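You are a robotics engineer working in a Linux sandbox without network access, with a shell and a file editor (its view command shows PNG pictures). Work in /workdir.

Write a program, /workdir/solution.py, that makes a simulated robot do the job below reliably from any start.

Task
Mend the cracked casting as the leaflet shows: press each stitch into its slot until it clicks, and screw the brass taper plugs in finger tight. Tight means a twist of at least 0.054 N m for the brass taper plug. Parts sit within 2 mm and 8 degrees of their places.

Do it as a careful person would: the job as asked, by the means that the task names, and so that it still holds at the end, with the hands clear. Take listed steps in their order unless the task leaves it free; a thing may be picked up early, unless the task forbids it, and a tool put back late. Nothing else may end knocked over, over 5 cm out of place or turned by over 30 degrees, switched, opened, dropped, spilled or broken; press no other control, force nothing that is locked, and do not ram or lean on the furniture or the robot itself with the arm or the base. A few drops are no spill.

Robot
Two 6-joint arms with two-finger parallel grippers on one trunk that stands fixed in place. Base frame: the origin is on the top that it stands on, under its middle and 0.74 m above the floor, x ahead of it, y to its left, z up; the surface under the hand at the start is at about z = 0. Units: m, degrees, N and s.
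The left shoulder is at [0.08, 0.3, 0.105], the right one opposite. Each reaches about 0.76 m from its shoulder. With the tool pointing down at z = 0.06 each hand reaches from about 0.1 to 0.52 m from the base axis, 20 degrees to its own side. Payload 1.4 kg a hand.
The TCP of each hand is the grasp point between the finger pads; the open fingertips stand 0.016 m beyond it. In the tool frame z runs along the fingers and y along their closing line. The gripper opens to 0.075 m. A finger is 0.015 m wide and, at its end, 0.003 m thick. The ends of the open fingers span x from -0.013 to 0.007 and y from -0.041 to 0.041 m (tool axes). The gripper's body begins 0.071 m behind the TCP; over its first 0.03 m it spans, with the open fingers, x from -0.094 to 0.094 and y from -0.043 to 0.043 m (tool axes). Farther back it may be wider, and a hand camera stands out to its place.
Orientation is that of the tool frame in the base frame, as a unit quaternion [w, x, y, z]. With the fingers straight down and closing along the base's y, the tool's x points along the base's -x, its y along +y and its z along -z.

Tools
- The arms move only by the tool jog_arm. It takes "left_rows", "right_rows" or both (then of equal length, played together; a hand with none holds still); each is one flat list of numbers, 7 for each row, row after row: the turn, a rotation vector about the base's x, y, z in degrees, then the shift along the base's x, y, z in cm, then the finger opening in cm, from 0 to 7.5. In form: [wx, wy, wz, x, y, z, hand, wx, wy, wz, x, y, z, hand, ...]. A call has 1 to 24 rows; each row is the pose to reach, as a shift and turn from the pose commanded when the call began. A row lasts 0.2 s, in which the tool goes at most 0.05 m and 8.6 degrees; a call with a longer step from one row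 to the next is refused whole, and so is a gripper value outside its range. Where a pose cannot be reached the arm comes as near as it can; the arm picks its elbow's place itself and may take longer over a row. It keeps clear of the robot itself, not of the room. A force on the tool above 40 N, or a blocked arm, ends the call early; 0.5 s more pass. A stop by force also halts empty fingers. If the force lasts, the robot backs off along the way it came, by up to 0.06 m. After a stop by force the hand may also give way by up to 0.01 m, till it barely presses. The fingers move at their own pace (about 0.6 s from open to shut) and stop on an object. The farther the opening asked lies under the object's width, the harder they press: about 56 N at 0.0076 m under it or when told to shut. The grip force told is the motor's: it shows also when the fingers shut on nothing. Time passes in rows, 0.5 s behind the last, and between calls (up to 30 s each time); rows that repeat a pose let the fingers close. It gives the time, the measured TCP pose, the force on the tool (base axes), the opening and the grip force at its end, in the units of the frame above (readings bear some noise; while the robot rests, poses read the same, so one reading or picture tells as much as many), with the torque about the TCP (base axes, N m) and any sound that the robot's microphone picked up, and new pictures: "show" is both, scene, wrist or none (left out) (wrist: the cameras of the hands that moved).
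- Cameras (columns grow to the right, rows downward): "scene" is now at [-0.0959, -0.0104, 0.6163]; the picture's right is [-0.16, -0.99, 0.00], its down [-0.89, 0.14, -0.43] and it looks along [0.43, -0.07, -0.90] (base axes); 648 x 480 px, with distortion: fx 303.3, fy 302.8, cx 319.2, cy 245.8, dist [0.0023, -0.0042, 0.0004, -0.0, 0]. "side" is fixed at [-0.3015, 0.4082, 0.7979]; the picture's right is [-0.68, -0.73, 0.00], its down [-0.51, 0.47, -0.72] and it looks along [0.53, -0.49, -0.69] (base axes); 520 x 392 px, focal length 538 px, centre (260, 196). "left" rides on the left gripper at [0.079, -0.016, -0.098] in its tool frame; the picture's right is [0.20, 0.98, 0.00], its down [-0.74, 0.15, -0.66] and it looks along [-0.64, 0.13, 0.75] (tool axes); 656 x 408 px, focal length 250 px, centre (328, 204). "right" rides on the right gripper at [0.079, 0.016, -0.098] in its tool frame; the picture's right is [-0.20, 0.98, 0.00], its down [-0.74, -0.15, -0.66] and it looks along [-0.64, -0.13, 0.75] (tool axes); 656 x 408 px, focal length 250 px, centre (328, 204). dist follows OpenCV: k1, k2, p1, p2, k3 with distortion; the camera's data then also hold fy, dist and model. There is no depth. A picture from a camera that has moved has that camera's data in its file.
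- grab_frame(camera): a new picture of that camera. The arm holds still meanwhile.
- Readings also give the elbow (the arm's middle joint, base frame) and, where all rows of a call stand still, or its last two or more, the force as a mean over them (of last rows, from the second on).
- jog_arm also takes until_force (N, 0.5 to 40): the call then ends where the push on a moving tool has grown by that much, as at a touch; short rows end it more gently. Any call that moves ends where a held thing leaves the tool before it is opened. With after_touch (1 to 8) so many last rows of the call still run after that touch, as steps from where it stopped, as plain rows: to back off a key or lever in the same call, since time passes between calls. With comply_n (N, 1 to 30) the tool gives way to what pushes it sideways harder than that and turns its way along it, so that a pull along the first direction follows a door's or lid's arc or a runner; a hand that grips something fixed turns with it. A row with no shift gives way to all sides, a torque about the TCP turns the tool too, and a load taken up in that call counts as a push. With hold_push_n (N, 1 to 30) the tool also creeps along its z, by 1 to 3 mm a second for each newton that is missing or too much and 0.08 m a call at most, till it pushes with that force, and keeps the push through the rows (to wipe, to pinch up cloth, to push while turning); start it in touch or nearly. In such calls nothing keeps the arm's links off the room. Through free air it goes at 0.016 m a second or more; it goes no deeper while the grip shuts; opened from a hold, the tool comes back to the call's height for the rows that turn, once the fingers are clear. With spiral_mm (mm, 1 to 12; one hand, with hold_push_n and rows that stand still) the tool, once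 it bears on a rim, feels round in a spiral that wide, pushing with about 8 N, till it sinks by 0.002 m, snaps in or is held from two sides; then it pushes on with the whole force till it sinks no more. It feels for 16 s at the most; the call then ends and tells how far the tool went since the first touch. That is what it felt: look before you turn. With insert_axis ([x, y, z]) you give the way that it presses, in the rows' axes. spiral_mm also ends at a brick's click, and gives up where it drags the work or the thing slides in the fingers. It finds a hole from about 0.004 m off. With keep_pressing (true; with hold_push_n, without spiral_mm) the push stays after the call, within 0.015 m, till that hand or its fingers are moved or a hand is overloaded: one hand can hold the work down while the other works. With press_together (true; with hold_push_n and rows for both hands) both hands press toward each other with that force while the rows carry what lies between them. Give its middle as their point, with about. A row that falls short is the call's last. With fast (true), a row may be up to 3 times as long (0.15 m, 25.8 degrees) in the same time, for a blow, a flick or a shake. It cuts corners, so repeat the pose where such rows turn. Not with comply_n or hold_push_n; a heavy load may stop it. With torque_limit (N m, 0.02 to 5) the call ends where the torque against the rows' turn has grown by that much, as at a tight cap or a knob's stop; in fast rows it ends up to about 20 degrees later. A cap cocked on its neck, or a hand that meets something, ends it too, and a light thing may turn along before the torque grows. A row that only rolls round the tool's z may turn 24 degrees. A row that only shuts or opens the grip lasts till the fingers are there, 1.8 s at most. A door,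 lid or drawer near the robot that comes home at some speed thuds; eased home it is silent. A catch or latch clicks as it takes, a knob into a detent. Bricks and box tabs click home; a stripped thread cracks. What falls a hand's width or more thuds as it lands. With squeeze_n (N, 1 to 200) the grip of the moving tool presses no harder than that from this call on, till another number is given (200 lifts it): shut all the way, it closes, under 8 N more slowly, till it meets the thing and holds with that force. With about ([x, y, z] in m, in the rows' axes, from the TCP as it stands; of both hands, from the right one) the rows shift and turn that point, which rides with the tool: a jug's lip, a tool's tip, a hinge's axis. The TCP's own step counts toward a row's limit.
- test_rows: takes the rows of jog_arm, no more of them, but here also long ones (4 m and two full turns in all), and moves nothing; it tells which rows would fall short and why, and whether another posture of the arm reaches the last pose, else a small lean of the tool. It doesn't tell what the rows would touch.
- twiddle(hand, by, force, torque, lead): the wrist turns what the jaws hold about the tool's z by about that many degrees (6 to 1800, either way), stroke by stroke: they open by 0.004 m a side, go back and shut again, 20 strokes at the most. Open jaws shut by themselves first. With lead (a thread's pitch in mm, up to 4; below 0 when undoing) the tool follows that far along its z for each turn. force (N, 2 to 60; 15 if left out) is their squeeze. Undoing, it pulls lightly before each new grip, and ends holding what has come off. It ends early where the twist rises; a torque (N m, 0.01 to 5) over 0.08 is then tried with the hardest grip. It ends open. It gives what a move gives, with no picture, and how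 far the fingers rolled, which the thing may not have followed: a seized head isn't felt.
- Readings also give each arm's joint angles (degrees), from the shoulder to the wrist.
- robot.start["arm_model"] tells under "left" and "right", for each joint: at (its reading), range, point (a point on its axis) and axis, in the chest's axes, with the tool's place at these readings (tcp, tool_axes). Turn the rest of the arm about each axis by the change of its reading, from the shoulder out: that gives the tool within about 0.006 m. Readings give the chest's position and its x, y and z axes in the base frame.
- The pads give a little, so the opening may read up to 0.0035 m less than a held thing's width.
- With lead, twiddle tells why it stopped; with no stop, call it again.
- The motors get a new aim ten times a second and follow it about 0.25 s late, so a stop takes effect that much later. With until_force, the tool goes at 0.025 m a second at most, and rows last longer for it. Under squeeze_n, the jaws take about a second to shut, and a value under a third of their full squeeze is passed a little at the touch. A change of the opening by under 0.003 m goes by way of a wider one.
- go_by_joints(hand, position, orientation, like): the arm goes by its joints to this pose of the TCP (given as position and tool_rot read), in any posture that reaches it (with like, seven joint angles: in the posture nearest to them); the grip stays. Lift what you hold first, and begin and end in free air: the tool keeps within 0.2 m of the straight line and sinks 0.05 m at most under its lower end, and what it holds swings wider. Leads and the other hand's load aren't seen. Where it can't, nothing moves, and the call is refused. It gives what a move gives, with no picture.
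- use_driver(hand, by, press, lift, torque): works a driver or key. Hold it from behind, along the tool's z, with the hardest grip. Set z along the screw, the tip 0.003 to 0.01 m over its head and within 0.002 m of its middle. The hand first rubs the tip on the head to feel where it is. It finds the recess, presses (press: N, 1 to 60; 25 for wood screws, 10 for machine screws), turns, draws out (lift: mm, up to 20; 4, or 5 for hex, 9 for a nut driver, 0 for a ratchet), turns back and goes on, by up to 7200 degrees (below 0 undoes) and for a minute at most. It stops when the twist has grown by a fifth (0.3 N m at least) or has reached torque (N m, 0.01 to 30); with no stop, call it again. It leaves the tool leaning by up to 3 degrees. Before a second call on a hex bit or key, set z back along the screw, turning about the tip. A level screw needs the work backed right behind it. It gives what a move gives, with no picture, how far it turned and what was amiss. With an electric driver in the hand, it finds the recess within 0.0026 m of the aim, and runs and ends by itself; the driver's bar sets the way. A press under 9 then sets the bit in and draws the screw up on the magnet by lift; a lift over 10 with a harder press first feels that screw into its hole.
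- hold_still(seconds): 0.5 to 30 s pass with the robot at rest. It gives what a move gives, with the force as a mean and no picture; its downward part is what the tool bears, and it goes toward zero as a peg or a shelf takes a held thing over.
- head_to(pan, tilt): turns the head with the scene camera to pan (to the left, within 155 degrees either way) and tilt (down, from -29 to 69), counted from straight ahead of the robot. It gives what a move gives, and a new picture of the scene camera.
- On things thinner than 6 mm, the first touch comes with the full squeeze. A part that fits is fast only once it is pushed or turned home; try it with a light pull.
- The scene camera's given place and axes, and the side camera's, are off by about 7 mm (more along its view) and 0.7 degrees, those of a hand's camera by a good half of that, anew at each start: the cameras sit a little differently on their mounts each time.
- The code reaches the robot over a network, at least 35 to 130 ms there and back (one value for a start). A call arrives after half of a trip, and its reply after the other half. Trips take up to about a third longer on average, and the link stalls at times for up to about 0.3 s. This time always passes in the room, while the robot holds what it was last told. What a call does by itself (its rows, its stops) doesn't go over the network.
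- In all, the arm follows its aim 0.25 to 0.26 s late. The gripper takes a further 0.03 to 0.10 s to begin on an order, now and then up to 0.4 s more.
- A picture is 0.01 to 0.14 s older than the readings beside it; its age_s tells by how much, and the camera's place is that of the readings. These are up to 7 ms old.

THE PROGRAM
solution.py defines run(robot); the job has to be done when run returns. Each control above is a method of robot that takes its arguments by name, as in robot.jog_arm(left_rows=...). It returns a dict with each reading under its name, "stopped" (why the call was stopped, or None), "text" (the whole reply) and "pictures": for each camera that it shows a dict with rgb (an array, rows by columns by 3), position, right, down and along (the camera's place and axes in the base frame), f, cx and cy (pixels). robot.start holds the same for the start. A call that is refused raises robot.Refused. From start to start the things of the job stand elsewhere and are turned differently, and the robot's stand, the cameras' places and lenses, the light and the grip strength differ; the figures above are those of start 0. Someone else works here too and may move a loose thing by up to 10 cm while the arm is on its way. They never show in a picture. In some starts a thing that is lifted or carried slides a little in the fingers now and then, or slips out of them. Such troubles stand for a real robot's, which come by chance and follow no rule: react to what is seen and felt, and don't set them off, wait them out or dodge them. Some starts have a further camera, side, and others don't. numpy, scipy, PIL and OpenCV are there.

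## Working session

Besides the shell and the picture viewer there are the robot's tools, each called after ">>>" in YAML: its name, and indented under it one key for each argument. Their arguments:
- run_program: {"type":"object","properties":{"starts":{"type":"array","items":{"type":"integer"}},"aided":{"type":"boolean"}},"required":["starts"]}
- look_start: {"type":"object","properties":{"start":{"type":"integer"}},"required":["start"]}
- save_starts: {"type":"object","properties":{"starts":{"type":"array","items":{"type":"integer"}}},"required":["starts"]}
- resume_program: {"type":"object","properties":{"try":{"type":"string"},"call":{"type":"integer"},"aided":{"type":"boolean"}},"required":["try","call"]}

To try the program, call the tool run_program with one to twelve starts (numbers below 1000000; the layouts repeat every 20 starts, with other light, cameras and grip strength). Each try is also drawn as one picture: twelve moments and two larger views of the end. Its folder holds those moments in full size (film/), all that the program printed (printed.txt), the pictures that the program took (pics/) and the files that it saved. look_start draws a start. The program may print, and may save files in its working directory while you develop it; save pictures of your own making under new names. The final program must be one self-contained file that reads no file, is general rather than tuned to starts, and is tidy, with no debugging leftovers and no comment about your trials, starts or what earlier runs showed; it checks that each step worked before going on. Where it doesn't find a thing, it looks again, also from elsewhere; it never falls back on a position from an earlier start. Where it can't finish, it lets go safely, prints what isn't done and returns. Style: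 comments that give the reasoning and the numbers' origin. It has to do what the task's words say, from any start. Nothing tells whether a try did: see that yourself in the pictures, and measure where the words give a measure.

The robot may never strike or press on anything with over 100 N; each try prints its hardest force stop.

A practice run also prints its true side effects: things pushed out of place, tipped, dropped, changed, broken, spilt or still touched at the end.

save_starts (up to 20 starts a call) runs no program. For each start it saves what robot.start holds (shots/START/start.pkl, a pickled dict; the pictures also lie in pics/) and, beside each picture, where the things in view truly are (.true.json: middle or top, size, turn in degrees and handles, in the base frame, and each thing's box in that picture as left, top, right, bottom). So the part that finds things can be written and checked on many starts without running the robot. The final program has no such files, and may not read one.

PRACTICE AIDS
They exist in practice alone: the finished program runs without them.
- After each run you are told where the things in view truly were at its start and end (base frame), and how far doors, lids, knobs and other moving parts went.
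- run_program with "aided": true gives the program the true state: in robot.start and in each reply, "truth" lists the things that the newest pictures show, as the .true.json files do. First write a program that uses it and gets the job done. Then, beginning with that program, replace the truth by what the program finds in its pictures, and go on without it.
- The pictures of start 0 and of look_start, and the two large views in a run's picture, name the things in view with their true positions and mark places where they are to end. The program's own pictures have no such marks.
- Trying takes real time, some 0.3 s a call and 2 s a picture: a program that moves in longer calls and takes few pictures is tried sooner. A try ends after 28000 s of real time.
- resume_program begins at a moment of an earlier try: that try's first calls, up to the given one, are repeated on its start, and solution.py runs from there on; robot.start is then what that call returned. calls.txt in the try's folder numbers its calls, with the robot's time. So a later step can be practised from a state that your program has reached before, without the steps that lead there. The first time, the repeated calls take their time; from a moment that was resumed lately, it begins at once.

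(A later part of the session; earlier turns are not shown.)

```bash
cd /workdir; ls; wc -l src/*; cat build.py ed.py
```

```text
build.py
cal.pkl
cal2.pkl
cast.py
dev.py
e1.py
e10.py
e11.py
e12.py
e2.py
e3.py
e4.py
e5.py
e6.py
e7.py
e8.py
e9.py
ed.py
fingers.pkl
kin.py
lib.py
mont.py
pics
runs
shots
solution.py
src
start0
t1.py
t10.py
t11.py
t12.py
t13.py
t14.py
t15.py
t16.py
t17.py
t18.py
t19.py
t2.py
t20.py
t21.py
t22.py
t23.py
t24.py
t25.py
t26.py
t27.py
t3.py
t4.py
t5.py
t6.py
t7.py
t8.py
t9.py
tr.py
v
x_common.py
x_dev.py
  106 src/a_base.py
  125 src/b_arm.py
  289 src/c_vision.py
   51 src/d_things.py
   72 src/e_gripper.py
  194 src/f_hand.py
   84 src/g_bench.py
  104 src/h_scene.py
  151 src/i_find.py
  212 src/j_plan.py
  184 src/k_cell.py
  300 src/l_job.py
 1872 total
import sys,glob
def build(extra=(),out='solution.py',final=False):
    s=''.join(open(f).read().rstrip('\n')+'\n\n\n' for f in sorted(glob.glob('/workdir/src/*.py')))
    if final: s=''.join(l for l in s.splitlines(True) if not l.rstrip().endswith('# DEV'))
    s+=''.join(open(f).read() for f in extra)
    open('/workdir/'+out,'w').write(s.rstrip('\n')+'\n')
if __name__=='__main__':
    build((),'lib.py');open('/workdir/lib.py','a').write('\ndef note(*a): pass\n')
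    build(sys.argv[1:],final=len(sys.argv)==1)
def sub(f,a,b):
    f=f if f.startswith('/') or not f[1]=='_' or f.startswith('x_') else '/workdir/src/'+f
    s=open(f).read();assert s.count(a)==1,(f,s.count(a),a);open(f,'w').write(s.replace(a,b))
```

```bash
cd /workdir; cat src/a_base.py src/b_arm.py
```

```text
import copy
import re
from collections import namedtuple
from itertools import product
from math import cos, sin

import cv2
import numpy as np
from scipy.spatial.transform import Rotation

MM, DEG = 0.001, np.pi / 180
X_AXIS, Y_AXIS, Z_AXIS = np.eye(3)
norm, inv = np.linalg.norm, np.linalg.inv


# ---------------------------------------------------------------- rigid poses

def rot(vector):
    return cv2.Rodrigues(np.asarray(vector, float))[0]


def rot_x(angle):
    c, s = cos(angle), sin(angle)
    return np.array([[1, 0, 0], [0, c, -s], [0, s, c]])


def rot_y(angle):
    c, s = cos(angle), sin(angle)
    return np.array([[c, 0, s], [0, 1, 0], [-s, 0, c]])


def rot_z(angle):
    c, s = cos(angle), sin(angle)
    return np.array([[c, -s, 0], [s, c, 0], [0, 0, 1]])


def rotvec(matrix):
    return Rotation.from_matrix(matrix).as_rotvec()


def pose(position=(0, 0, 0), rotation=np.eye(3)):
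    matrix = np.eye(4)
    matrix[:3, :3], matrix[:3, 3] = rotation, position
    return matrix


def carry(frame, points):
    """Points given in a frame, as the frame's parent sees them."""
    return np.asarray(points) @ frame[:3, :3].T + frame[:3, 3]


def shifted(frame, shift):
    return pose(frame[:3, 3] + shift, frame[:3, :3])


def raised(frame, height):
    return shifted(frame, Z_AXIS * height)


def nudged(frame, step):
    """Shifted along the parent's axes and turned about its own."""
    return pose(frame[:3, 3] + step[:3], frame[:3, :3] @ rot(step[3:6]))


def difference(target, frame):
    """The shift and the turn, both in the parent's axes, from frame to target."""
    return target[:3, 3] - frame[:3, 3], rotvec(target[:3, :3] @ frame[:3, :3].T)


def offset(frame, origin):
    """The step by which origin is nudged to frame."""
    return np.r_[frame[:3, 3] - origin[:3, 3], rotvec(origin[:3, :3].T @ frame[:3, :3])]


def between(start, end, share):
    return nudged(start, offset(end, start) * share)


def slopes(function, size, step=1e-5):
    """A function's value at zero, and its derivatives there as columns."""
    value = function(np.zeros(size))
    return value, np.array([function(d) - value for d in np.eye(size) * step]).T / step


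def heading(direction):
    return np.arctan2(direction[1], direction[0])


def angle_between(a, b):
    return np.arccos(np.clip(a @ b / norm(a) / norm(b), -1, 1))


def spread(shift_mm, turn_deg):
    """Six standard deviations of a pose; each half is one number or three."""
    return np.r_[np.ones(3) * shift_mm * MM, np.ones(3) * turn_deg * DEG]


def grid(*axes):
    return np.stack(np.meshgrid(*axes, indexing="ij"), -1).reshape(-1, len(axes)).astype(float)


def circle(radius, height, corners=16, start=0.0):
    angle = start + np.arange(corners) * 2 * np.pi / corners
    return np.c_[radius * np.cos(angle), radius * np.sin(angle), np.full(corners, height)]


# ---------------------------------------------------------------- the arm's geometry

# Lengths and joint ranges are those of robot.start["arm_model"]; the left arm mirrors the right.
UPPER_ARM, FOREARM, WRIST_LINK = 0.264, np.array([0.245, 0, 0.06]), 0.0739
WRIST_CENTRE = np.array([-0.044, 0, -0.1664])  # in the tool frame
LOWEST = np.array([-148, -88, 22, -88, 2, -118]) * DEG  # the elbow is kept from straightening (at 14)
HIGHEST = np.array([173, 118, 175, 88, 178, 118]) * DEG
DOWN = np.diag([-1.0, 1, -1])


def arm_base(side):
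    return np.array([0.06, 0.3 * side, 0.105])


def pointing_down(yaw, pitch=0.0, roll=0.0):
    """A tool rotation; with a positive pitch the fingers point away from the camera's side."""
    return rot_z(yaw) @ rot_y(-pitch) @ rot_x(roll) @ DOWN


def links(joints, side):
    """The tool's pose for six joint angles, and a point on each joint and its axis."""
    turn = rot_z(-side * joints[0])
    shoulder = arm_base(side) + 0.02 * turn[:, 0]
    upper = turn @ rot_y(joints[1])
    elbow = shoulder + UPPER_ARM * upper[:, 2]
    lower = upper @ rot_y(joints[2] - np.pi / 2)
    pitch_joint = elbow + lower @ FOREARM
    link = lower @ rot_y(joints[3] - np.pi / 2)
    wrist = pitch_joint - WRIST_LINK * link[:, 2]
    swung = link @ rot_x(side * (joints[4] - np.pi / 2))
    tool = swung @ rot_z(side * joints[5]) @ DOWN
    places = np.array([arm_base(side), shoulder, elbow, pitch_joint, wrist, wrist])
    axes = np.array([-side * Z_AXIS, turn[:, 1], turn[:, 1], turn[:, 1], side * link[:, 0], side * swung[:, 2]])
    return pose(wrist - tool @ WRIST_CENTRE, tool), places, axes


def solve_joints(tool, side):
    """The joint angles for a tool pose with the elbow up, or None if it is too far away."""
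    wrist = carry(tool, WRIST_CENTRE) - arm_base(side)
    turn = heading(wrist)
    local = rot_z(-turn) @ tool[:3, :3] @ DOWN
    pitch = np.arctan2(local[0, 2], local[2, 2])
    out, up = np.hypot(*wrist[:2]) - 0.02 + WRIST_LINK * sin(pitch), wrist[2] + WRIST_LINK * cos(pitch)
    forearm = np.hypot(FOREARM[0], FOREARM[2])
    bend = (out ** 2 + up ** 2 - UPPER_ARM ** 2 - forearm ** 2) / (2 * UPPER_ARM * forearm)
    if abs(bend) > 1:
        return None
    shoulder = np.arctan2(out, up) - np.arctan2(forearm * np.sqrt(1 - bend ** 2), UPPER_ARM + forearm * bend)
    elbow = np.arccos(bend) + np.arctan2(FOREARM[2], FOREARM[0])
    return np.array([-side * turn, shoulder, elbow, pitch - shoulder - elbow + np.pi,
                     np.pi / 2 - side * np.arcsin(np.clip(local[1, 2], -1, 1)),
                     side * np.arctan2(local[1, 0], local[1, 1])])


def room_to_limits(joints):
    return -1.0 if joints is None else min((joints - LOWEST).min(), (HIGHEST - joints).min())


def weight_torques(joints, side):
    """What each joint bears of the arm's own weight (N m), from rough masses of the links."""
    tool, places, axes = links(joints, side)
    masses = np.array([0, 1.47, 0.98, 0.47, 0.4, 0.7])
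    middles = np.r_[(places[:4] + places[1:5]) / 2, [places[4], carry(tool, [-0.035, 0, -0.09])]]
    outer_mass = np.cumsum(masses[::-1])[::-1]
    lever = np.cumsum((masses[:, None] * middles)[::-1], 0)[::-1] - outer_mass[:, None] * places
    return -9.81 * (lever[:, 1] * axes[:, 0] - lever[:, 0] * axes[:, 1])


class ArmModel:
    """Where a tool truly is, given the motors' readings; learnt from pictures of the casting.

    The errors are: the base's shift and turn, the joints' offsets, their sag per N m, a shift of
    the hand on its flange, and a remainder (play in the gears) that is forgotten as the arm moves.
    """

    PRIOR = np.r_[spread(12, (0.4, 0.4, 0.8)), np.array([0.5, 1, 1.5, 2.5, 1.5, 2.5]) * DEG,
                  np.array([0.01, 0.1, 0.2, 0.8, 1, 1]) * DEG, np.full(3, 1.5 * MM), spread(0.9, 0.35)]

    def __init__(self, side):
        self.side, self.errors, self.doubt = side, np.zeros(len(self.PRIOR)), np.diag(self.PRIOR ** 2)
        self.joints = None

    def true_joints(self, joints, errors):
        return joints + errors[6:12] + errors[12:18] * weight_torques(joints, self.side)

    def tool(self, joints, errors=None):
        errors = self.errors if errors is None else errors
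        flange = links(self.true_joints(joints, errors), self.side)[0]
        return nudged(np.eye(4), errors) @ flange @ nudged(pose(errors[18:21]), errors[21:])

    def readings_for(self, tool):
        """The joint readings at which the tool is truly at this pose, or None."""
        errors = self.errors
        flange = inv(nudged(np.eye(4), errors)) @ tool @ inv(nudged(pose(errors[18:21]), errors[21:]))
        true = solve_joints(flange, self.side)
        if true is None:
            return None
        rough = 2 * true - self.true_joints(true, errors)
        return rough + true - self.true_joints(rough, errors)

    def moved_to(self, joints):
        if self.joints is not None:
            kept = np.ones(len(self.PRIOR))
            kept[21:] = 0.95 * np.exp(-norm(joints - self.joints) / (60 * DEG))
            self.errors = self.errors * kept
            self.doubt = self.doubt * np.outer(kept, kept) + np.diag((1 - kept ** 2) * self.PRIOR ** 2)
        self.joints = joints

    def learn(self, seen, truth, weight):
        """A Kalman step: a thing whose true pose is known was seen at this pose in the tool frame."""
        errors = self.errors
        for _ in range(2):
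            miss, slope = slopes(lambda d: offset(self.tool(self.joints, errors + d) @ seen, truth), len(errors))
            doubt = inv(inv(self.doubt) + slope.T @ weight @ slope)
            errors = self.errors - doubt @ slope.T @ weight @ (miss + slope @ (self.errors - errors))
        self.errors, self.doubt = errors, (doubt + doubt.T) / 2

    def uncertainty(self):
        """Standard deviations of the tool's place (m) and turn (rad)."""
        tool = self.tool(self.joints)
        slope = slopes(lambda d: offset(self.tool(self.joints, self.errors + d), tool), len(self.errors))[1]
        variance = np.diag(slope @ self.doubt @ slope.T)
        return np.sqrt(variance[:3].max()), np.sqrt(variance[3:].max())
```

```bash
cd /workdir; cat src/c_vision.py src/d_things.py
```

```text
# ---------------------------------------------------------------- pictures

_LEVEL = np.arange(256) / 255
LINEAR = np.where(_LEVEL < 0.04045, _LEVEL / 12.92, ((_LEVEL + 0.055) / 1.055) ** 2.4).astype("f")

# Hue range (degrees) and the saturation at which a pixel counts by half, after white balance.
PAINTS = {"yellow": (34.5, 60, 0.3), "red": (-8, 13, 0.3), "blue": (208, 230, 0.28),
          "brown": (22, 34.5, 0.28), "green": (100, 170, 0.13), "teal": (188, 224, 0.2)}
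NEAR = 0.02  # what is nearer to the lens than this is cut off


def ramp(value, middle, width):
    return np.clip((value - middle) / width + 0.5, 0, 1)


def sample(image, pixels):
    pixels = np.asarray(pixels, "f")
    return cv2.remap(image, pixels[..., 0], pixels[..., 1], cv2.INTER_LINEAR,
                     borderMode=cv2.BORDER_REPLICATE)


def camera_pose(picture):
    axes = np.array([picture["right"], picture["down"], picture["along"]]).T
    return pose(picture["position"], Rotation.from_matrix(axes).as_matrix())


class View:
    """A picture in linear light with the table as white, and its camera's pose."""

    def __init__(self, picture, camera):
        rgb = picture["rgb"]
        self.camera = camera
        self.focal = np.array([picture["f"], picture.get("fy", picture["f"])])
        self.centre = np.array([picture["cx"], picture["cy"]])
        self.size = np.array(rgb.shape[1::-1])
        if picture.get("dist") is not None:
            lens = np.c_[np.r_[np.diag(self.focal), [[0, 0]]], np.r_[self.centre, 1]]
            rgb = cv2.undistort(rgb, lens, np.asarray(picture["dist"], float))
        self.hidden = np.zeros(rgb.shape[:2], "f")
        self.light = LINEAR[rgb] / self.white(LINEAR[rgb])
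        smooth = np.sqrt(cv2.GaussianBlur(self.light, (0, 0), 0.5))
        self.hue, self.saturation, self.value = cv2.split(cv2.cvtColor(smooth, cv2.COLOR_RGB2HSV))
        self.masks = {}

    def white(self, light):
        """The usual colour of what is bright and nearly grey on the near part of the table."""
        pixels = grid(range(0, self.size[0], 4), range(0, self.size[1], 4)).astype(int)
        colours = light[pixels[:, 1], pixels[:, 0]]
        level, spot = colours.mean(1), self.on_plane(pixels, 0)
        grey = (np.ptp(colours, axis=1) < 0.45 * level) & (level > 0.6 * np.percentile(level, 75))
        table = grey & (np.abs(spot[:, 0] - 0.22) < 0.2) & (np.abs(spot[:, 1]) < 0.65)
        return np.median(colours[table if table.sum() > 150 else grey], 0)

    def paint(self, name):
        """From 0 to 1 for each pixel: how surely it has this colour."""
        if name not in self.masks:
            special = {"dark": self.dark, "black": self.black, "steel": self.steel, "brass": self.brass, "wood": self.wood}
            self.masks[name] = (special[name]() if name in special else self.coloured(*PAINTS[name])).astype("f")
        return self.masks[name]

    def coloured(self, low, high, least):
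        hue = (self.hue + 20) % 360 - 20
        return (ramp(hue, low, 3) * (1 - ramp(hue, high, 3)) * ramp(self.saturation, least, least)
                * ramp(self.value, 0.12, 0.08))

    def dark(self):
        around = cv2.morphologyEx(self.value, cv2.MORPH_CLOSE, np.ones((41, 41)))
        return 1 - ramp(self.value / (around + 0.01), 0.65, 0.3)

    def black(self):
        return 1 - ramp(self.value, 0.5, 0.3)

    def wood(self):
        return self.paint("brown") * (1 - ramp(self.saturation, 0.64, 0.06))

    def brass(self):
        """Brass that mirrors wood takes on its hue, but more saturated; yellow plastic is bright as well."""
        vivid = ramp(self.saturation, 0.64, 0.06)
        plastic = ramp(self.saturation, 0.62, 0.06) * ramp(self.value, 0.85, 0.1) * ramp(self.hue, 42, 2)
        mask = np.maximum(self.paint("yellow"), self.paint("brown") * vivid) * (1 - plastic)
        glint = cv2.morphologyEx(mask, cv2.MORPH_CLOSE, np.ones((9, 9))) * ramp(self.value, 1.15, 0.1)
        return np.maximum(mask, glint * (1 - plastic))

    def steel(self):
        """Bare steel is striped lighter and darker than what it lies on, but neither black nor coloured."""
        around = cv2.medianBlur(np.uint8(self.value.clip(0, 1.25) * 200), 61) / np.float32(200)
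        grey = 1 - ramp(self.saturation, 0.3, 0.1) * ramp(self.value, 0.45, 0.1)
        mask = ramp(np.abs(self.value / (around + 0.01) - 1), 0.15, 0.1) * cv2.erode(grey, np.ones((3, 3)))
        black = cv2.morphologyEx(1 - ramp(self.value, 0.35, 0.1), cv2.MORPH_OPEN, np.ones((3, 3)))
        return cv2.morphologyEx(mask, cv2.MORPH_CLOSE, np.ones((5, 5))) * grey * (1 - black)

    def behind(self, bodies):
        """The same view, blind where these convex bodies are."""
        view, mask = copy.copy(self), np.zeros(self.hidden.shape, np.uint8)
        for body in bodies:
            depth = self.depth(body)
            ahead, back = body[depth > NEAR], body[depth <= NEAR]
            if len(ahead):
                share = (depth[depth > NEAR, None] - NEAR) / (depth[depth > NEAR, None] - depth[depth <= NEAR])
                cut = (ahead[:, None] + share[..., None] * (back - ahead[:, None])).reshape(-1, 3)
                cv2.fillConvexPoly(mask, cv2.convexHull(np.int32(self.project(np.r_[ahead, cut]).round())), 1)
        view.hidden = np.maximum(self.hidden, cv2.dilate(mask, np.ones((3, 3))))
        return view

    def depth(self, points):
        return (points - self.camera[:3, 3]) @ self.camera[:3, 2]

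    def project(self, points):
        local = (np.asarray(points) - self.camera[:3, 3]) @ self.camera[:3, :3]
        return local[..., :2] / np.maximum(local[..., 2:], 0.005) * self.focal + self.centre

    def on_plane(self, pixels, height):
        flat = (np.asarray(pixels) - self.centre) / self.focal
        ray = np.concatenate([flat, np.ones_like(flat[..., :1])], -1) @ self.camera[:3, :3].T
        return self.camera[:3, 3] + ray * (height - self.camera[2, 3]) / np.minimum(ray[..., 2:], -0.01)

    def shows(self, pixels, margin=3):
        inside = ((pixels >= margin) & (pixels <= self.size - 1 - margin)).all(-1)
        return inside & (sample(self.hidden, pixels[None])[0] < 0.1)


# ---------------------------------------------------------------- fitting shapes to pictures

class Outline:
    """Flat round patches of one colour that face along z: discs, or the mouths of bores."""

    def __init__(self, colour, centres, radius, angles):
        self.colour, self.rim = colour, 6 * MM
        self.bodies = [circle(radius, 0) + centre for centre in centres]
        self.normals = np.array([rot_z(a * DEG)[0] for ring in angles for a in ring])
        self.points = np.repeat(np.array(centres), [len(ring) for ring in angles], 0) + radius * self.normals

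    def faces(self, view, frame):
        return angle_between(view.camera[:3, 3] - frame[:3, 3], frame[:3, 2]) < 78 * DEG

    def contour(self, view, frame):
        """Points on the outline, and the outward direction at each in the picture."""
        pixels = view.project(carry(frame, self.points))
        along = view.project(carry(frame, self.points + np.cross(Z_AXIS, self.normals) * 1e-4)) - pixels
        outward = along[:, ::-1] * [-1, 1]
        return self.points, outward / np.maximum(norm(outward, axis=1), 1e-9)[:, None]


class Solid:
    """Convex bodies of one colour, seen by their common silhouette."""

    def __init__(self, colour, bodies, rim=4 * MM):
        self.colour, self.bodies, self.rim = colour, bodies, rim

    def faces(self, view, frame):
        return True

    def contour(self, view, frame):
        pixels = [view.project(carry(frame, body)) for body in self.bodies]
        hulls = [cv2.convexHull(p.astype("f"), returnPoints=False)[:, 0] for p in pixels]
        points, outward = [], []
        for body, pixel, hull in zip(self.bodies, pixels, hulls):
            along = np.roll(pixel[hull], -1, 0) - pixel[hull]
            length = np.r_[0, np.cumsum(norm(along, axis=1))]
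            at = np.linspace(0, length[-1], int(np.clip(length[-1] / 2.5, 12, 90)), endpoint=False) + 0.01
            side = np.minimum(np.searchsorted(length, at) - 1, len(hull) - 1)
            share = ((at - length[side]) / np.diff(length)[side])[:, None]
            point = body[hull][side] * (1 - share) + np.roll(body[hull], -1, 0)[side] * share
            free, seen = np.ones(len(at), bool), view.project(carry(frame, point))
            for other, rim in zip(pixels, hulls):
                if other is not pixel:
                    rim = other[rim].astype("f")
                    free &= [cv2.pointPolygonTest(rim, tuple(p), True) < -1.5 for p in seen]
            points.append(point[free])
            outward.append((along[:, ::-1] * [1, -1] / norm(along, axis=1)[:, None].clip(1e-9))[side][free])
        return np.concatenate(points), np.concatenate(outward)


def without(colour, share):
    """A projector that takes most of one colour's direction out of any colour."""
    direction = np.array(colour) / norm(colour)
    return (np.eye(3) - share * np.outer(direction, direction)).astype("f")


# An edge is located in whatever does not vary beside it: brass has facets of any brightness,
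# and the discs lie on grey steel of any brightness.
EDGE_FILTER = {"brass": without((1, 0.58, 0.12), 0.8), "disc": without((1, 1, 1), 0.95)}
EDGE_BIAS = 0.19  # px: the tone curve and sharpening make the bright side of an edge this much wider


def find_edges(view, shape, pixels, outward, reach):
    """How far out each point's edge lies in the picture (px), and where one was found."""
    steps = np.arange(-reach - 3, reach + 3.01, 0.5)
    line = pixels[:, None] + steps[:, None] * outward[:, None]
    mask = sample(view.paint(shape.colour), line) * (1 - sample(view.hidden, line))
    disc = isinstance(shape, Outline) and shape.colour != "dark"
    colour = sample(view.light, line) @ EDGE_FILTER.get("disc" if disc else shape.colour, np.eye(3))
    middle = np.arange(5, len(steps) - 5)
    drop = mask[:, middle - 4] - mask[:, middle + 4]
    slope = norm(colour[:, middle + 2] - colour[:, middle - 2], axis=2)
    merit = np.sqrt(slope) * np.clip(drop, 0, 0.6) * (1 - 0.35 * np.abs(steps[middle]) / reach)
    rows, best = np.arange(len(pixels)), np.argmax(merit[:, 1:-1], 1) + 1
    best = np.clip(best + np.argmax([slope[rows, best + k] for k in (-1, 0, 1)], 0) - 1, 1, len(middle) - 2)
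    before, peak, after = (slope[rows, best + k] for k in (-1, 0, 1))
    away = steps[middle][best] + 0.25 * np.clip((before - after) / np.minimum(before - 2 * peak + after, -1e-6), -2, 2)
    if shape.colour == "dark":
        away += EDGE_BIAS
    return away, (drop[rows, best] > 0.35) & view.shows(pixels + away[:, None] * outward)


Fit = namedtuple("Fit", "frame matched in_sight weight")


def fit_pose(sights, prior, sigma, reaches=(4, 3, 2, 2), start=None):
    """The pose that lays shapes' contours on the edges in their views, held loosely to a prior.

    Also tells how many contour points then lie on an edge, how many are in sight, and the
    inverse covariance that the edges alone give the pose.
    """
    frame, matched, in_sight, known = prior if start is None else start, 0, 0, np.zeros((6, 6))
    for reach in reaches:
        pairs, in_sight, matched = [], 0, 0
        for view, shape in sights:
            points, outward = shape.contour(view, frame)
            pixels = view.project(carry(frame, points))
            away, found = find_edges(view, shape, pixels, outward, reach)
            in_sight += view.shows(pixels).sum()
            pairs.append((view, points[found], outward[found], ((pixels * outward).sum(1) + away)[found]))
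        if sum(len(pair[1]) for pair in pairs) < 6:
            break

        def miss(step):
            moved = nudged(frame, step)
            return np.concatenate([(view.project(carry(moved, points)) * outward).sum(1) - edge
                                   for view, points, outward, edge in pairs])

        for _ in range(3):
            error, slope = slopes(miss, 6)
            # Neighbouring points share their errors, so each counts for about half.
            weight = 0.5 / (max(0.35, reach / 4 - 0.15) ** 2 + error ** 2)
            known = slope.T * weight @ slope
            frame = nudged(frame, -np.linalg.solve(known + np.diag(sigma ** -2),
                                                   slope.T @ (weight * error) + offset(frame, prior) / sigma ** 2))
        matched = (np.abs(miss(np.zeros(6))) < 0.8).sum()
    return Fit(frame, matched, in_sight, known)


def draw(view, shape, frame, corner, size, zoom=1):
    """The shape's silhouette in a window of the picture."""
    image = np.zeros((size[1] * zoom, size[0] * zoom), np.uint8)
    for body in shape.bodies:
        pixels = (view.project(carry(frame, body)) - corner + 0.5) * zoom - 0.5
        cv2.fillConvexPoly(image, cv2.convexHull(np.int32(pixels.clip(-9e3, 9e3) * 16)), 255, cv2.LINE_8, 4)
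    return cv2.resize(image, tuple(size), interpolation=cv2.INTER_AREA).astype("f") / 255


def window(image, corner, size, outside):
    """A part of an image that may reach past its border."""
    return cv2.warpAffine(image, np.c_[np.eye(2), -corner], tuple(size), flags=cv2.INTER_NEAREST,
                          borderValue=outside)


def slide(view, shape, frame, span):
    """Slide a shape up to span px over its colour; returns the best overlap (1 at most) and pose.

    Colour that spills over the silhouette counts against it, and hidden pixels don't count.
    """
    points = carry(frame, np.concatenate(shape.bodies))
    middle, pixels = points.mean(0), view.project(points)
    if not shape.faces(view, frame) or view.depth(points).min() < 0.04 or np.ptp(pixels, axis=0).max() > 700:
        return 0.0, frame
    rim = int(np.clip(shape.rim * view.focal[0] / view.depth(middle), 3, 20))
    corner = np.floor(pixels.min(0)) - rim - 1
    size = (np.ceil(pixels.max(0)) + rim + 2 - corner).astype(int)
    inside = draw(view, shape, frame, corner, size, 3 if size.max() < 120 else 1)
    around = cv2.dilate(inside, cv2.getStructuringElement(cv2.MORPH_ELLIPSE, (2 * rim + 1,) * 2))
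    around = np.maximum(around - np.minimum(3 * cv2.GaussianBlur(inside, (0, 0), 0.8), 1), 0)  # blur spills by a pixel
    visible = 1 - window(view.hidden, corner - span, size + 2 * span, 1)
    colour = window(view.paint(shape.colour), corner - span, size + 2 * span, 0) * visible
    overlap = cv2.matchTemplate(colour, inside - around, cv2.TM_CCORR)
    overlap /= np.maximum(cv2.matchTemplate(visible, inside, cv2.TM_CCORR), 0.6 * inside.sum() + 1e-6)
    _, score, _, at = cv2.minMaxLoc(overlap)
    return score, shifted(frame, view.on_plane(view.project(middle) + at - span, middle[2]) - middle)


def blobs(view, colour, join, least):
    """The pixels of each patch of a colour; patches within join px count as one."""
    mask = (view.paint(colour) > 0.5 + view.hidden).astype(np.uint8)
    count, labels = cv2.connectedComponents(cv2.dilate(mask, np.ones((join + 1, join + 1))))
    pixels = np.argwhere(mask)[:, ::-1]
    label = labels[pixels[:, 1], pixels[:, 0]]
    return [pixels[label == k] for k in np.flatnonzero(np.bincount(label, minlength=count) >= least)]


# ---------------------------------------------------------------- the things of the job

# Sizes are those of the kit, measured in close pictures. The casting's frame lies in the middle
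# of its top, with x across the crack; slots and holes follow each other along it every 21 mm.
CASTING_TOP, CASTING_HALF = 24 * MM, np.array([70, 125]) * MM
PITCH, BORE_RADIUS, DISC_RADIUS = 10.5 * MM, 5.25 * MM, 3.6 * MM
STITCH_HEIGHT, STITCH_RADIUS, SLOT_DEPTH = 17 * MM, 5 * MM, 8 * MM
PLUG_LENGTH, THREAD_LENGTH, HEAD_LENGTH, HEAD_FLATS = 36 * MM, 10.5 * MM, 20 * MM, 12 * MM
THREAD_PITCH, SEATED_FOOT = 1.5 * MM, 13.5 * MM  # the foot's height at which the taper binds
LOBES = {"long": 7, "medium": 5, "short": 3, "plug": 1}
KIT = {"long": 1, "medium": 2, "short": 2, "plug": 5}
COLOUR = {"long": "red", "medium": "blue", "short": "yellow", "plug": "brass"}

# The leaflet's order: the long stitch, both medium, both short, and then the five plugs.
PLACES = [(kind, np.array([x, y, 0]) * MM) for kind, x, y in (
    ("long", 4, 98.5), ("medium", 6, 56.5), ("medium", -6, 14.5), ("short", -5, -27.5), ("short", 8, -69.5),
    ("plug", 8, 77.5), ("plug", 0, 35.5), ("plug", -9, -6.5), ("plug", 2, -48.5), ("plug", 11, -90.5))]


def lobe_centres(kind, height=0.0):
    return grid((np.arange(LOBES[kind]) - (LOBES[kind] - 1) / 2) * PITCH, [0], [height])


def mouths(places):
    """The rims of empty slots and holes; where lobes join, there is no rim."""
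    centres, angles = [], []
    for kind, middle in places:
        for k, centre in enumerate(lobe_centres(kind) + middle):
            centres.append(centre)
            angles.append([60, 90, 120, 240, 270, 300] + [150, 180, 210] * (k == 0)
                          + [-30, 0, 30] * (k == LOBES[kind] - 1))
    return Outline("dark", centres, BORE_RADIUS, angles)


def steel_shape(kind):
    ends = lobe_centres(kind)[[0, -1]]
    return Solid("steel", [np.concatenate([circle(STITCH_RADIUS, z) + end for end in ends for z in (0, STITCH_HEIGHT)])])


def part_shape(kind, origin=(0, 0, 0), sunk=0.0):
    """What pictures show of a part. Its frame lies in its foot, z up and x along a stitch."""
    if kind != "plug":
        centres = lobe_centres(kind, STITCH_HEIGHT) + origin
        return Outline(COLOUR[kind], centres, DISC_RADIUS, [range(0, 360, 30)] * len(centres))
    # A hex head, a thin neck and a tapered thread; chamfers take about 0.7 mm off each end.
    corner, neck = HEAD_FLATS / np.sqrt(3), PLUG_LENGTH - HEAD_LENGTH
    foot = np.clip(sunk, 0.6 * MM, THREAD_LENGTH - 0.1 * MM)
    bodies = [np.r_[circle(corner, PLUG_LENGTH - 0.9 * MM, 6), circle(corner, neck, 6)],
              np.r_[circle(3 * MM, neck), circle(3 * MM, THREAD_LENGTH)],
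              np.r_[circle(3 * MM, 13 * MM), circle(5 * MM, THREAD_LENGTH), circle(4.3 * MM + foot / 15, foot)]]
    return Solid("brass", [body + origin for body in bodies], rim=5 * MM)
```

```bash
cd /workdir; cat src/e_gripper.py src/f_hand.py src/g_bench.py
```

```text
# ---------------------------------------------------------------- the gripper as its camera sees it

# Straight edges of the right hand's fingers (mm, tool frame, shut): which finger, then both ends
# in such an order that the finger lies to the left in the picture. The left hand is the mirror image.
FINGER_EDGES = np.array([
    (-1, 7.1, -3.4, 11.7, 6.9, -7.3, -10.1), (-1, 7.2, -8.9, -14.9, 7.0, -22.0, -46.5),
    (-1, 5.8, -23.9, -49.7, 5.7, -24.0, -65.2), (-1, -46.0, -1.9, -30.2, -7.3, 0.3, 12.6),
    (1, 6.6, 7.6, -9.7, 6.7, 3.8, 11.3), (1, 6.8, 24.9, -52.0, 6.9, 9.5, -15.5),
    (1, 6.5, 25.6, -59.7, 6.5, 25.6, -54.6), (-1, -4.2, -0.1, 16.1, 3.0, -0.1, 16.3),
    (1, -5.5, -0.5, 15.0, -58.3, 2.8, -43.5), (1, -40.7, 25.2, -60.9, 4.3, 25.3, -61.0),
    (-1, 7.7, 34.1, -63.4, 6.8, 20.5, -62.8)])
EDGES_WHEN_NARROW = 8  # the others are hidden under an opening of 50 mm

# A finger's cross-sections (mm): z, the x of its sloping back, and its thickness. Its front is flat.
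FINGER = np.array([(16.3, -4.3, 3), (-11, -29, 7.5), (-52, -62, 25), (-70, -62, 25)]) * MM
FINGER_FRONT, FINGERTIP, WIDE_OPEN = 6.8 * MM, 16.8 * MM, 75 * MM


def camera_as_drawn(side):
    """The hand camera's pose in the tool frame, as the robot's description gives it."""
    right, along = np.array([0.203 * side, 0.9792, 0]), np.array([-0.6424, 0.133 * side, 0.7547])
    axes = Rotation.from_matrix(np.array([right, np.cross(along, right), along]).T).as_matrix()
    return pose([0.079, -0.016 * side, -0.0983], axes)


class FingerEdges:
    """The fingers' edges at an opening, in the frame of the camera as it is drawn."""

    colour = "black"

    def __init__(self, side, gap):
        edges = FINGER_EDGES[:None if gap > 50 * MM else EDGES_WHEN_NARROW]
        ends = (edges[:, 1:].reshape(-1, 2, 3) * MM + edges[:, :1, None] * Y_AXIS * gap / 2) * [1, -side, 1]
        self.side, self.ends = side, carry(inv(camera_as_drawn(side)), ends)

    def contour(self, view, frame):
        share = np.linspace(0, 1, 12)[:, None]
        along = np.diff(view.project(carry(frame, self.ends)), axis=1)[:, 0]
        outward = along[:, ::-1] * [self.side, -self.side] / norm(along, axis=1)[:, None]
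        points = self.ends[:, :1] * (1 - share) + self.ends[:, 1:] * share
        return points.reshape(-1, 3), np.repeat(outward, len(share), 0)


def finger_pieces(gap, sign):
    """One finger and the rail behind it as convex pieces."""
    rings = [grid([back, FINGER_FRONT], sign * (gap / 2 + np.array([-0.7 * MM, thick])), [z])
             for z, back, thick in FINGER]
    return [grid([FINGER_FRONT], [-0.065, 0.065], [-0.062, -0.12])] + [np.r_[a, b] for a, b in zip(rings, rings[1:])]


def finger_points():
    """Points on the finger at +y when shut, closer together towards its tip."""
    points = []
    for z in np.array([16.8, 12, 7, 2, -4, -11, -20, -30, -41, -52]) * MM:
        back, thick = (np.interp(-z, -FINGER[:, 0], FINGER[:, k]) for k in (1, 2))
        points.append(grid(np.linspace(back, FINGER_FRONT, int((FINGER_FRONT - back) / (8 * MM)) + 2), [0, thick], [z]))
    return np.concatenate(points)


# The body's lowest corners (motor, rail, camera) are where it meets a flat surface when tilted.
FINGER_POINTS = finger_points()
BODY_POINTS = np.r_[grid(np.linspace(-95, -20, 5), [-40, -20, 0, 20, 40], [-52]),
                    grid([-45, -20, 7], [-65, -40, -20, 0, 20, 40, 65], [-60]),
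                    grid([45, 65, 86], [-40, -20, 0, 20, 40], [-88]),
                    grid([-95, 94], [-40, 0, 40], [-125]), grid([-45, 7], [-65, 65], [-100])] * MM


def hand_points(gap):
    finger = FINGER_POINTS + Y_AXIS * gap / 2
    return np.r_[finger, finger * [1, -1, 1]], BODY_POINTS


# ---------------------------------------------------------------- moving a hand

# How far a joint's aim must lead it before friction lets it arrive.
FRICTION_LEAD = np.array([0.07, 0.1, 0.12, 0.5, 0.5, 0.6]) * DEG
TOUCH = 7  # N: just above what the joints' friction feigns on a slow descent
PARKED = np.array([-80, -10, 105, 70, 90, 0]) * DEG  # turned outwards, clear of the work and of the other arm
HOVER = 28 * MM  # a hand arrives and leaves this far above where it works


class Trouble(Exception):
    """A step did not work out; the hand is still where the step left it."""


def distance_to_rod(points, start, end):
    share = ((points - start) @ (end - start) / norm(end - start) ** 2).clip(0, 1)
    return norm(points - start - share[:, None] * (end - start), axis=1).min()


def in_steps(joints, goal, step):
    count = int(np.abs(goal - joints).max() / step) + 1
    return list(np.linspace(joints, goal, count + 1)[1:])


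class Hand:
    """One arm. Its poses, such as its last `goal`, are true ones; `aim` and `read` are the motors'."""

    def __init__(self, robot, name):
        self.robot, self.name, self.side = robot, name, 1 if name == "left" else -1
        self.model, self.mount = ArmModel(self.side), camera_as_drawn(self.side)
        self.sounds, self.adrift, self.held = [], False, None
        self.take(robot.start)
        self.aim, self.goal, self.opening = self.read, self.where(), WIDE_OPEN

    def take(self, reply):
        self.reply = reply
        w, x, y, z = reply[self.name + "_tool_rot"]
        self.read = pose(reply[self.name + "_position"], Rotation.from_quat([x, y, z, w]).as_matrix())
        self.gap = reply[self.name + "_finger_gap"]
        self.joints = solve_joints(self.read, self.side)
        self.model.moved_to(self.joints)
        self.sounds.append(str(reply.get("heard")))
        return reply

    def where(self):
        return self.model.tool(self.joints)

    def reaches(self, tool, margin=2 * DEG):
        return room_to_limits(self.model.readings_for(tool)) > margin

    def rows(self, aims):
        """The robot's rows for these aims; their turns run on past half a circle without a jump."""
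        rows, last = [], np.zeros(3)
        for aim in aims:
            shift, turn = difference(aim, self.aim)
            last = min(turn, turn * (1 - 2 * np.pi / max(norm(turn), 1e-9)), key=lambda way: norm(way - last))
            rows += [*last / DEG, *shift * 100, self.opening * 100]
        return {self.name + "_rows": [float(value) for value in rows]}

    def near_body(self, path):
        body = np.concatenate([carry(links(joints, self.side)[0], BODY_POINTS) for joints in path])
        base = arm_base(self.side)
        return min(distance_to_rod(body, 0 * Z_AXIS, Z_AXIS), distance_to_rod(body, base * [1, 1, 0], base)) < 0.11

    def refused(self, path):
        """The indices of those joint readings that the robot says it would fall short of."""
        text = self.robot.test_rows(**self.rows([links(joints, self.side)[0] for joints in path]))["text"]
        return {int(row) - 1 for row in re.findall(r"\d+", text.split("(")[0])}

    def may_pass(self, path):
        """Whether the robot's guard against its own mast and base lets the arm go along a path."""
        path = path[::-(len(path) // 22 + 1)][::-1]
        return not (self.near_body(path) and self.refused(path))

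    def may_stand(self, tool):
        """Whether that guard allows a pose, even if it should turn out 4 mm nearer to the mast or base."""
        body = min(np.zeros(3), arm_base(self.side), key=lambda axis: norm((axis - tool[:3, 3])[:2]))
        inward = rot_z(heading(body - tool[:3, 3]))[:, 0] * 4 * MM
        poses = [self.model.readings_for(shifted(tool, inward + Z_AXIS * z)) for z in (HOVER, 0)]
        if any(joints is None for joints in poses) or not self.near_body(poses):
            return True
        via = np.r_[poses[0][0], PARKED[1:]]
        path = [*np.linspace(self.joints, via, 7)[1:], *np.linspace(via, poses[0], 6)[1:], poses[1]]
        return not self.refused(path) & {len(path) - 2, len(path) - 1}

    def jog(self, aims, per_call=22, show="none", **options):
        """Play these aims; False if the robot stopped or fell short."""
        for first in range(0, len(aims), per_call):
            chunk, last = aims[first:first + per_call], first + per_call >= len(aims)
            reply = self.take(self.robot.jog_arm(**self.rows(chunk), show=show if last else "none", **options))
            if reply["stopped"] or any("out of reach" in key for key in reply):
                self.aim, self.goal, self.adrift = self.read, self.where(), True
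                return False
            self.aim = chunk[-1]
        return True

    def anchor(self):
        """After a stop the robot's command is known only roughly; in free air, set it anew."""
        if self.adrift:
            aim, reading = self.read, lambda key: self.reply[f"{self.name}_{key}"]
            self.take(self.robot.go_by_joints(hand=self.name, position=reading("position"),
                                              orientation=reading("tool_rot"), like=reading("joint angles")))
            self.aim, self.adrift = aim, False

    def readings_for(self, tool):
        joints = self.model.readings_for(tool)
        if room_to_limits(joints) < 0:
            raise Trouble("out of reach")
        return joints

    def aim_at(self, tool, extra=0.0):
        """An aim that leads each joint towards a pose by what its friction holds it back."""
        goal = self.readings_for(tool)
        error = goal - self.joints
        return links(goal + FRICTION_LEAD * np.tanh(error / (0.15 * DEG)) + extra * error, self.side)[0]

    def aims_to(self, tool, step):
        shift, turn = difference(tool, self.goal)
        count = int(max(norm(shift) / step, norm(turn) / (6 * DEG))) + 1
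        start, self.goal = self.goal, tool
        return [self.aim_at(between(start, tool, k / count)) for k in range(1, count + 1)]

    def line(self, tool, step=10 * MM):
        if not self.jog(self.aims_to(tool, step)):
            raise Trouble("the hand was held up")

    def rise(self, height, step=8 * MM):
        self.line(raised(self.goal, height), step)

    def follow(self, waypoints):
        """Go by the joints, in rows of up to 35 mm and 8 degrees, with a rest at each corner."""
        aims, joints = [self.aim], solve_joints(self.aim, self.side)
        for goal in waypoints:
            fine = [links(step, self.side)[0] for step in in_steps(joints, goal, 0.25 * DEG)]
            for aim in fine:
                shift, turn = difference(aim, aims[-1])
                if norm(shift) > 32 * MM or norm(turn) > 7 * DEG:
                    aims.append(aim)
            aims, joints = aims + [fine[-1]] * (1 + (len(fine) > 1)), goal
        self.goal = self.model.tool(joints)
        if not self.jog(aims[1:]):
            raise Trouble("the arm was held up")

    def settle(self, tool):
        """Come to within about half a millimetre of a pose."""
        way = self.aims_to(tool, 10 * MM)[:-1]
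        for extra in (0, 0, 0.7):
            if not self.jog(way + [self.aim_at(tool, extra)] * 3):
                raise Trouble("the hand was held up")
            way = []
            if norm(difference(tool, self.where())[0]) < 0.5 * MM:
                break
        note("   settled", np.concatenate(difference(tool, self.where())) / spread(1, 1), extra)  # DEV

    def touch(self, tool, force=TOUCH, step=2.5 * MM):
        """Go slowly towards a pose; True if something was met on the way."""
        start, path = self.goal, [self.aim] + self.aims_to(tool, step)
        if self.jog(path[1:], until_force=force):
            return False
        if not self.reply["stopped"]:
            raise Trouble("out of reach")
        # After a touch the command lies on the rows' line, as far along as the tool got.
        shares = np.linspace(0, 1, 11)
        self.aim = min((between(a, b, share) for a, b in zip(path, path[1:]) for share in shares),
                       key=lambda aim: abs(aim[2, 3] - self.read[2, 3]))
        self.goal = between(start, tool, (self.where()[2, 3] - start[2, 3]) / (tool[2, 3] - start[2, 3]))
        return True

    def grip(self, opening, **options):
        self.opening = opening
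        self.jog([self.aim], **options)

    def picture(self):
        """The arm creeps for some tenths of a second, and pictures lag: so wait two rows."""
        self.jog([self.aim] * 2, show="wrist")
        return self.reply["pictures"][self.name]

    def look(self):
        """A view past the finger on the camera's side; the other one hides nothing that is between them."""
        return self.past_finger(View(self.picture(), self.where() @ self.mount), -self.side)

    def past_finger(self, view, sign):
        return view.behind([carry(self.where(), piece) for piece in finger_pieces(self.gap, sign)])

    def find_own_camera(self):
        """Learn how the camera sits on the hand, from the fingers at two openings."""
        camera, sights = self.where() @ camera_as_drawn(self.side), []
        for opening in (20 * MM, 60 * MM):
            self.grip(opening)
            sights.append((View(self.picture(), camera), FingerEdges(self.side, self.gap)))
        fit = fit_pose(sights, camera, spread(3, 0.4), (24, 16, 10, 6, 4, 3))
        self.mount = camera_as_drawn(self.side) @ inv(fit.frame) @ camera
        return fit.matched > 0.5 * fit.in_sight


# ---------------------------------------------------------------- what is on the bench, and what may not touch

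Box = namedtuple("Box", "frame half")


def box_between(frame, low, high):
    low, high = np.array(low), np.array(high)
    return Box(frame @ pose((low + high) / 2), (high - low) / 2)


BASE_PLATES = [box_between(pose(arm_base(side) * [1, 1, 0]), [-0.04, -0.105, 0], [0.04, 0.105, 0.02]) for side in (1, -1)]


def corners(box):
    return carry(box.frame, grid([-1, 1], [-1, 1], [-1, 1]) * box.half)


def distances(points, boxes):
    """How far each point lies outside the nearest box (below 0: inside)."""
    nearest = np.ones(len(points))
    for frame, half in boxes:
        beyond = np.abs((points - frame[:3, 3]) @ frame[:3, :3]) - half
        nearest = np.minimum(nearest, norm(beyond.clip(0), axis=1) + beyond.max(1).clip(None, 0))
    return nearest


def part_box(kind, frame):
    if kind == "plug":
        return box_between(frame, [-7 * MM, -6.5 * MM, 0], [7 * MM, 6.5 * MM, PLUG_LENGTH])
    half = (LOBES[kind] - 1) / 2 * PITCH + STITCH_RADIUS
    return box_between(frame, [-half, -STITCH_RADIUS, 0], [half, STITCH_RADIUS, STITCH_HEIGHT])


class Part:
    """A stitch or a plug. Its place is the index into PLACES once it has been put there."""

    def __init__(self, kind, frame, score=0.0):
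        self.kind, self.frame, self.score = kind, frame, score
        self.place = None

    def box(self):
        return part_box(self.kind, self.frame)

    def middle(self):
        return self.box().frame[:3, 3]


class Bench:
    """What is known of the bench. The world's frame is the one in which the casting was first seen."""

    def __init__(self, casting=None, tall=()):
        self.casting, self.tall, self.blocks, self.parts = casting, list(tall), [], []
        self.bare = np.zeros((0, 3))  # spots where a part may be set down
        self.failed = []  # grasps that did not work: the hand's name and the tool's pose
        self.missed = []  # parts that were not there when a hand came for them

    def low(self):
        if self.casting is None:
            return []
        return [box_between(self.casting, np.r_[-CASTING_HALF, -CASTING_TOP], np.r_[CASTING_HALF, 0])] + self.blocks

    def loose(self, kind=None):
        return [part for part in self.parts if part.place is None and kind in (None, part.kind)]

    def placed(self):
        return [part for part in self.parts if part.place is not None]

    def boxes(self, without=None):
        return self.tall + self.low() + BASE_PLATES + [part.box() for part in self.parts if part is not without]

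    def room(self, hand, joints, gap, boxes):
        """The least distance from an arm to these boxes; below 0 also if it would touch the table."""
        tool = hand.model.tool(joints)
        fingers, body = (carry(tool, points) for points in hand_points(gap))
        _, places, _ = links(hand.model.true_joints(joints, hand.model.errors), hand.side)
        arm = np.r_[np.linspace(places[2], places[3], 5), places[4:5]] + hand.model.errors[:3]
        if min(fingers[:, 2].min(), body[:, 2].min() - 2 * MM, arm[:, 2].min() - 45 * MM) < 1 * MM:
            return -1.0
        # The body's points lie 20 mm apart, so they count as balls; so do the forearm's.
        radii = np.r_[np.zeros(len(fingers)), np.full(len(body), 7 * MM), np.full(len(arm), 45 * MM)]
        near = [box for box in boxes if norm(box.frame[:2, 3] - tool[:2, 3]) < norm(box.half) + 0.2]
        return (distances(np.r_[fingers, body, arm], near) - radii).min()
```

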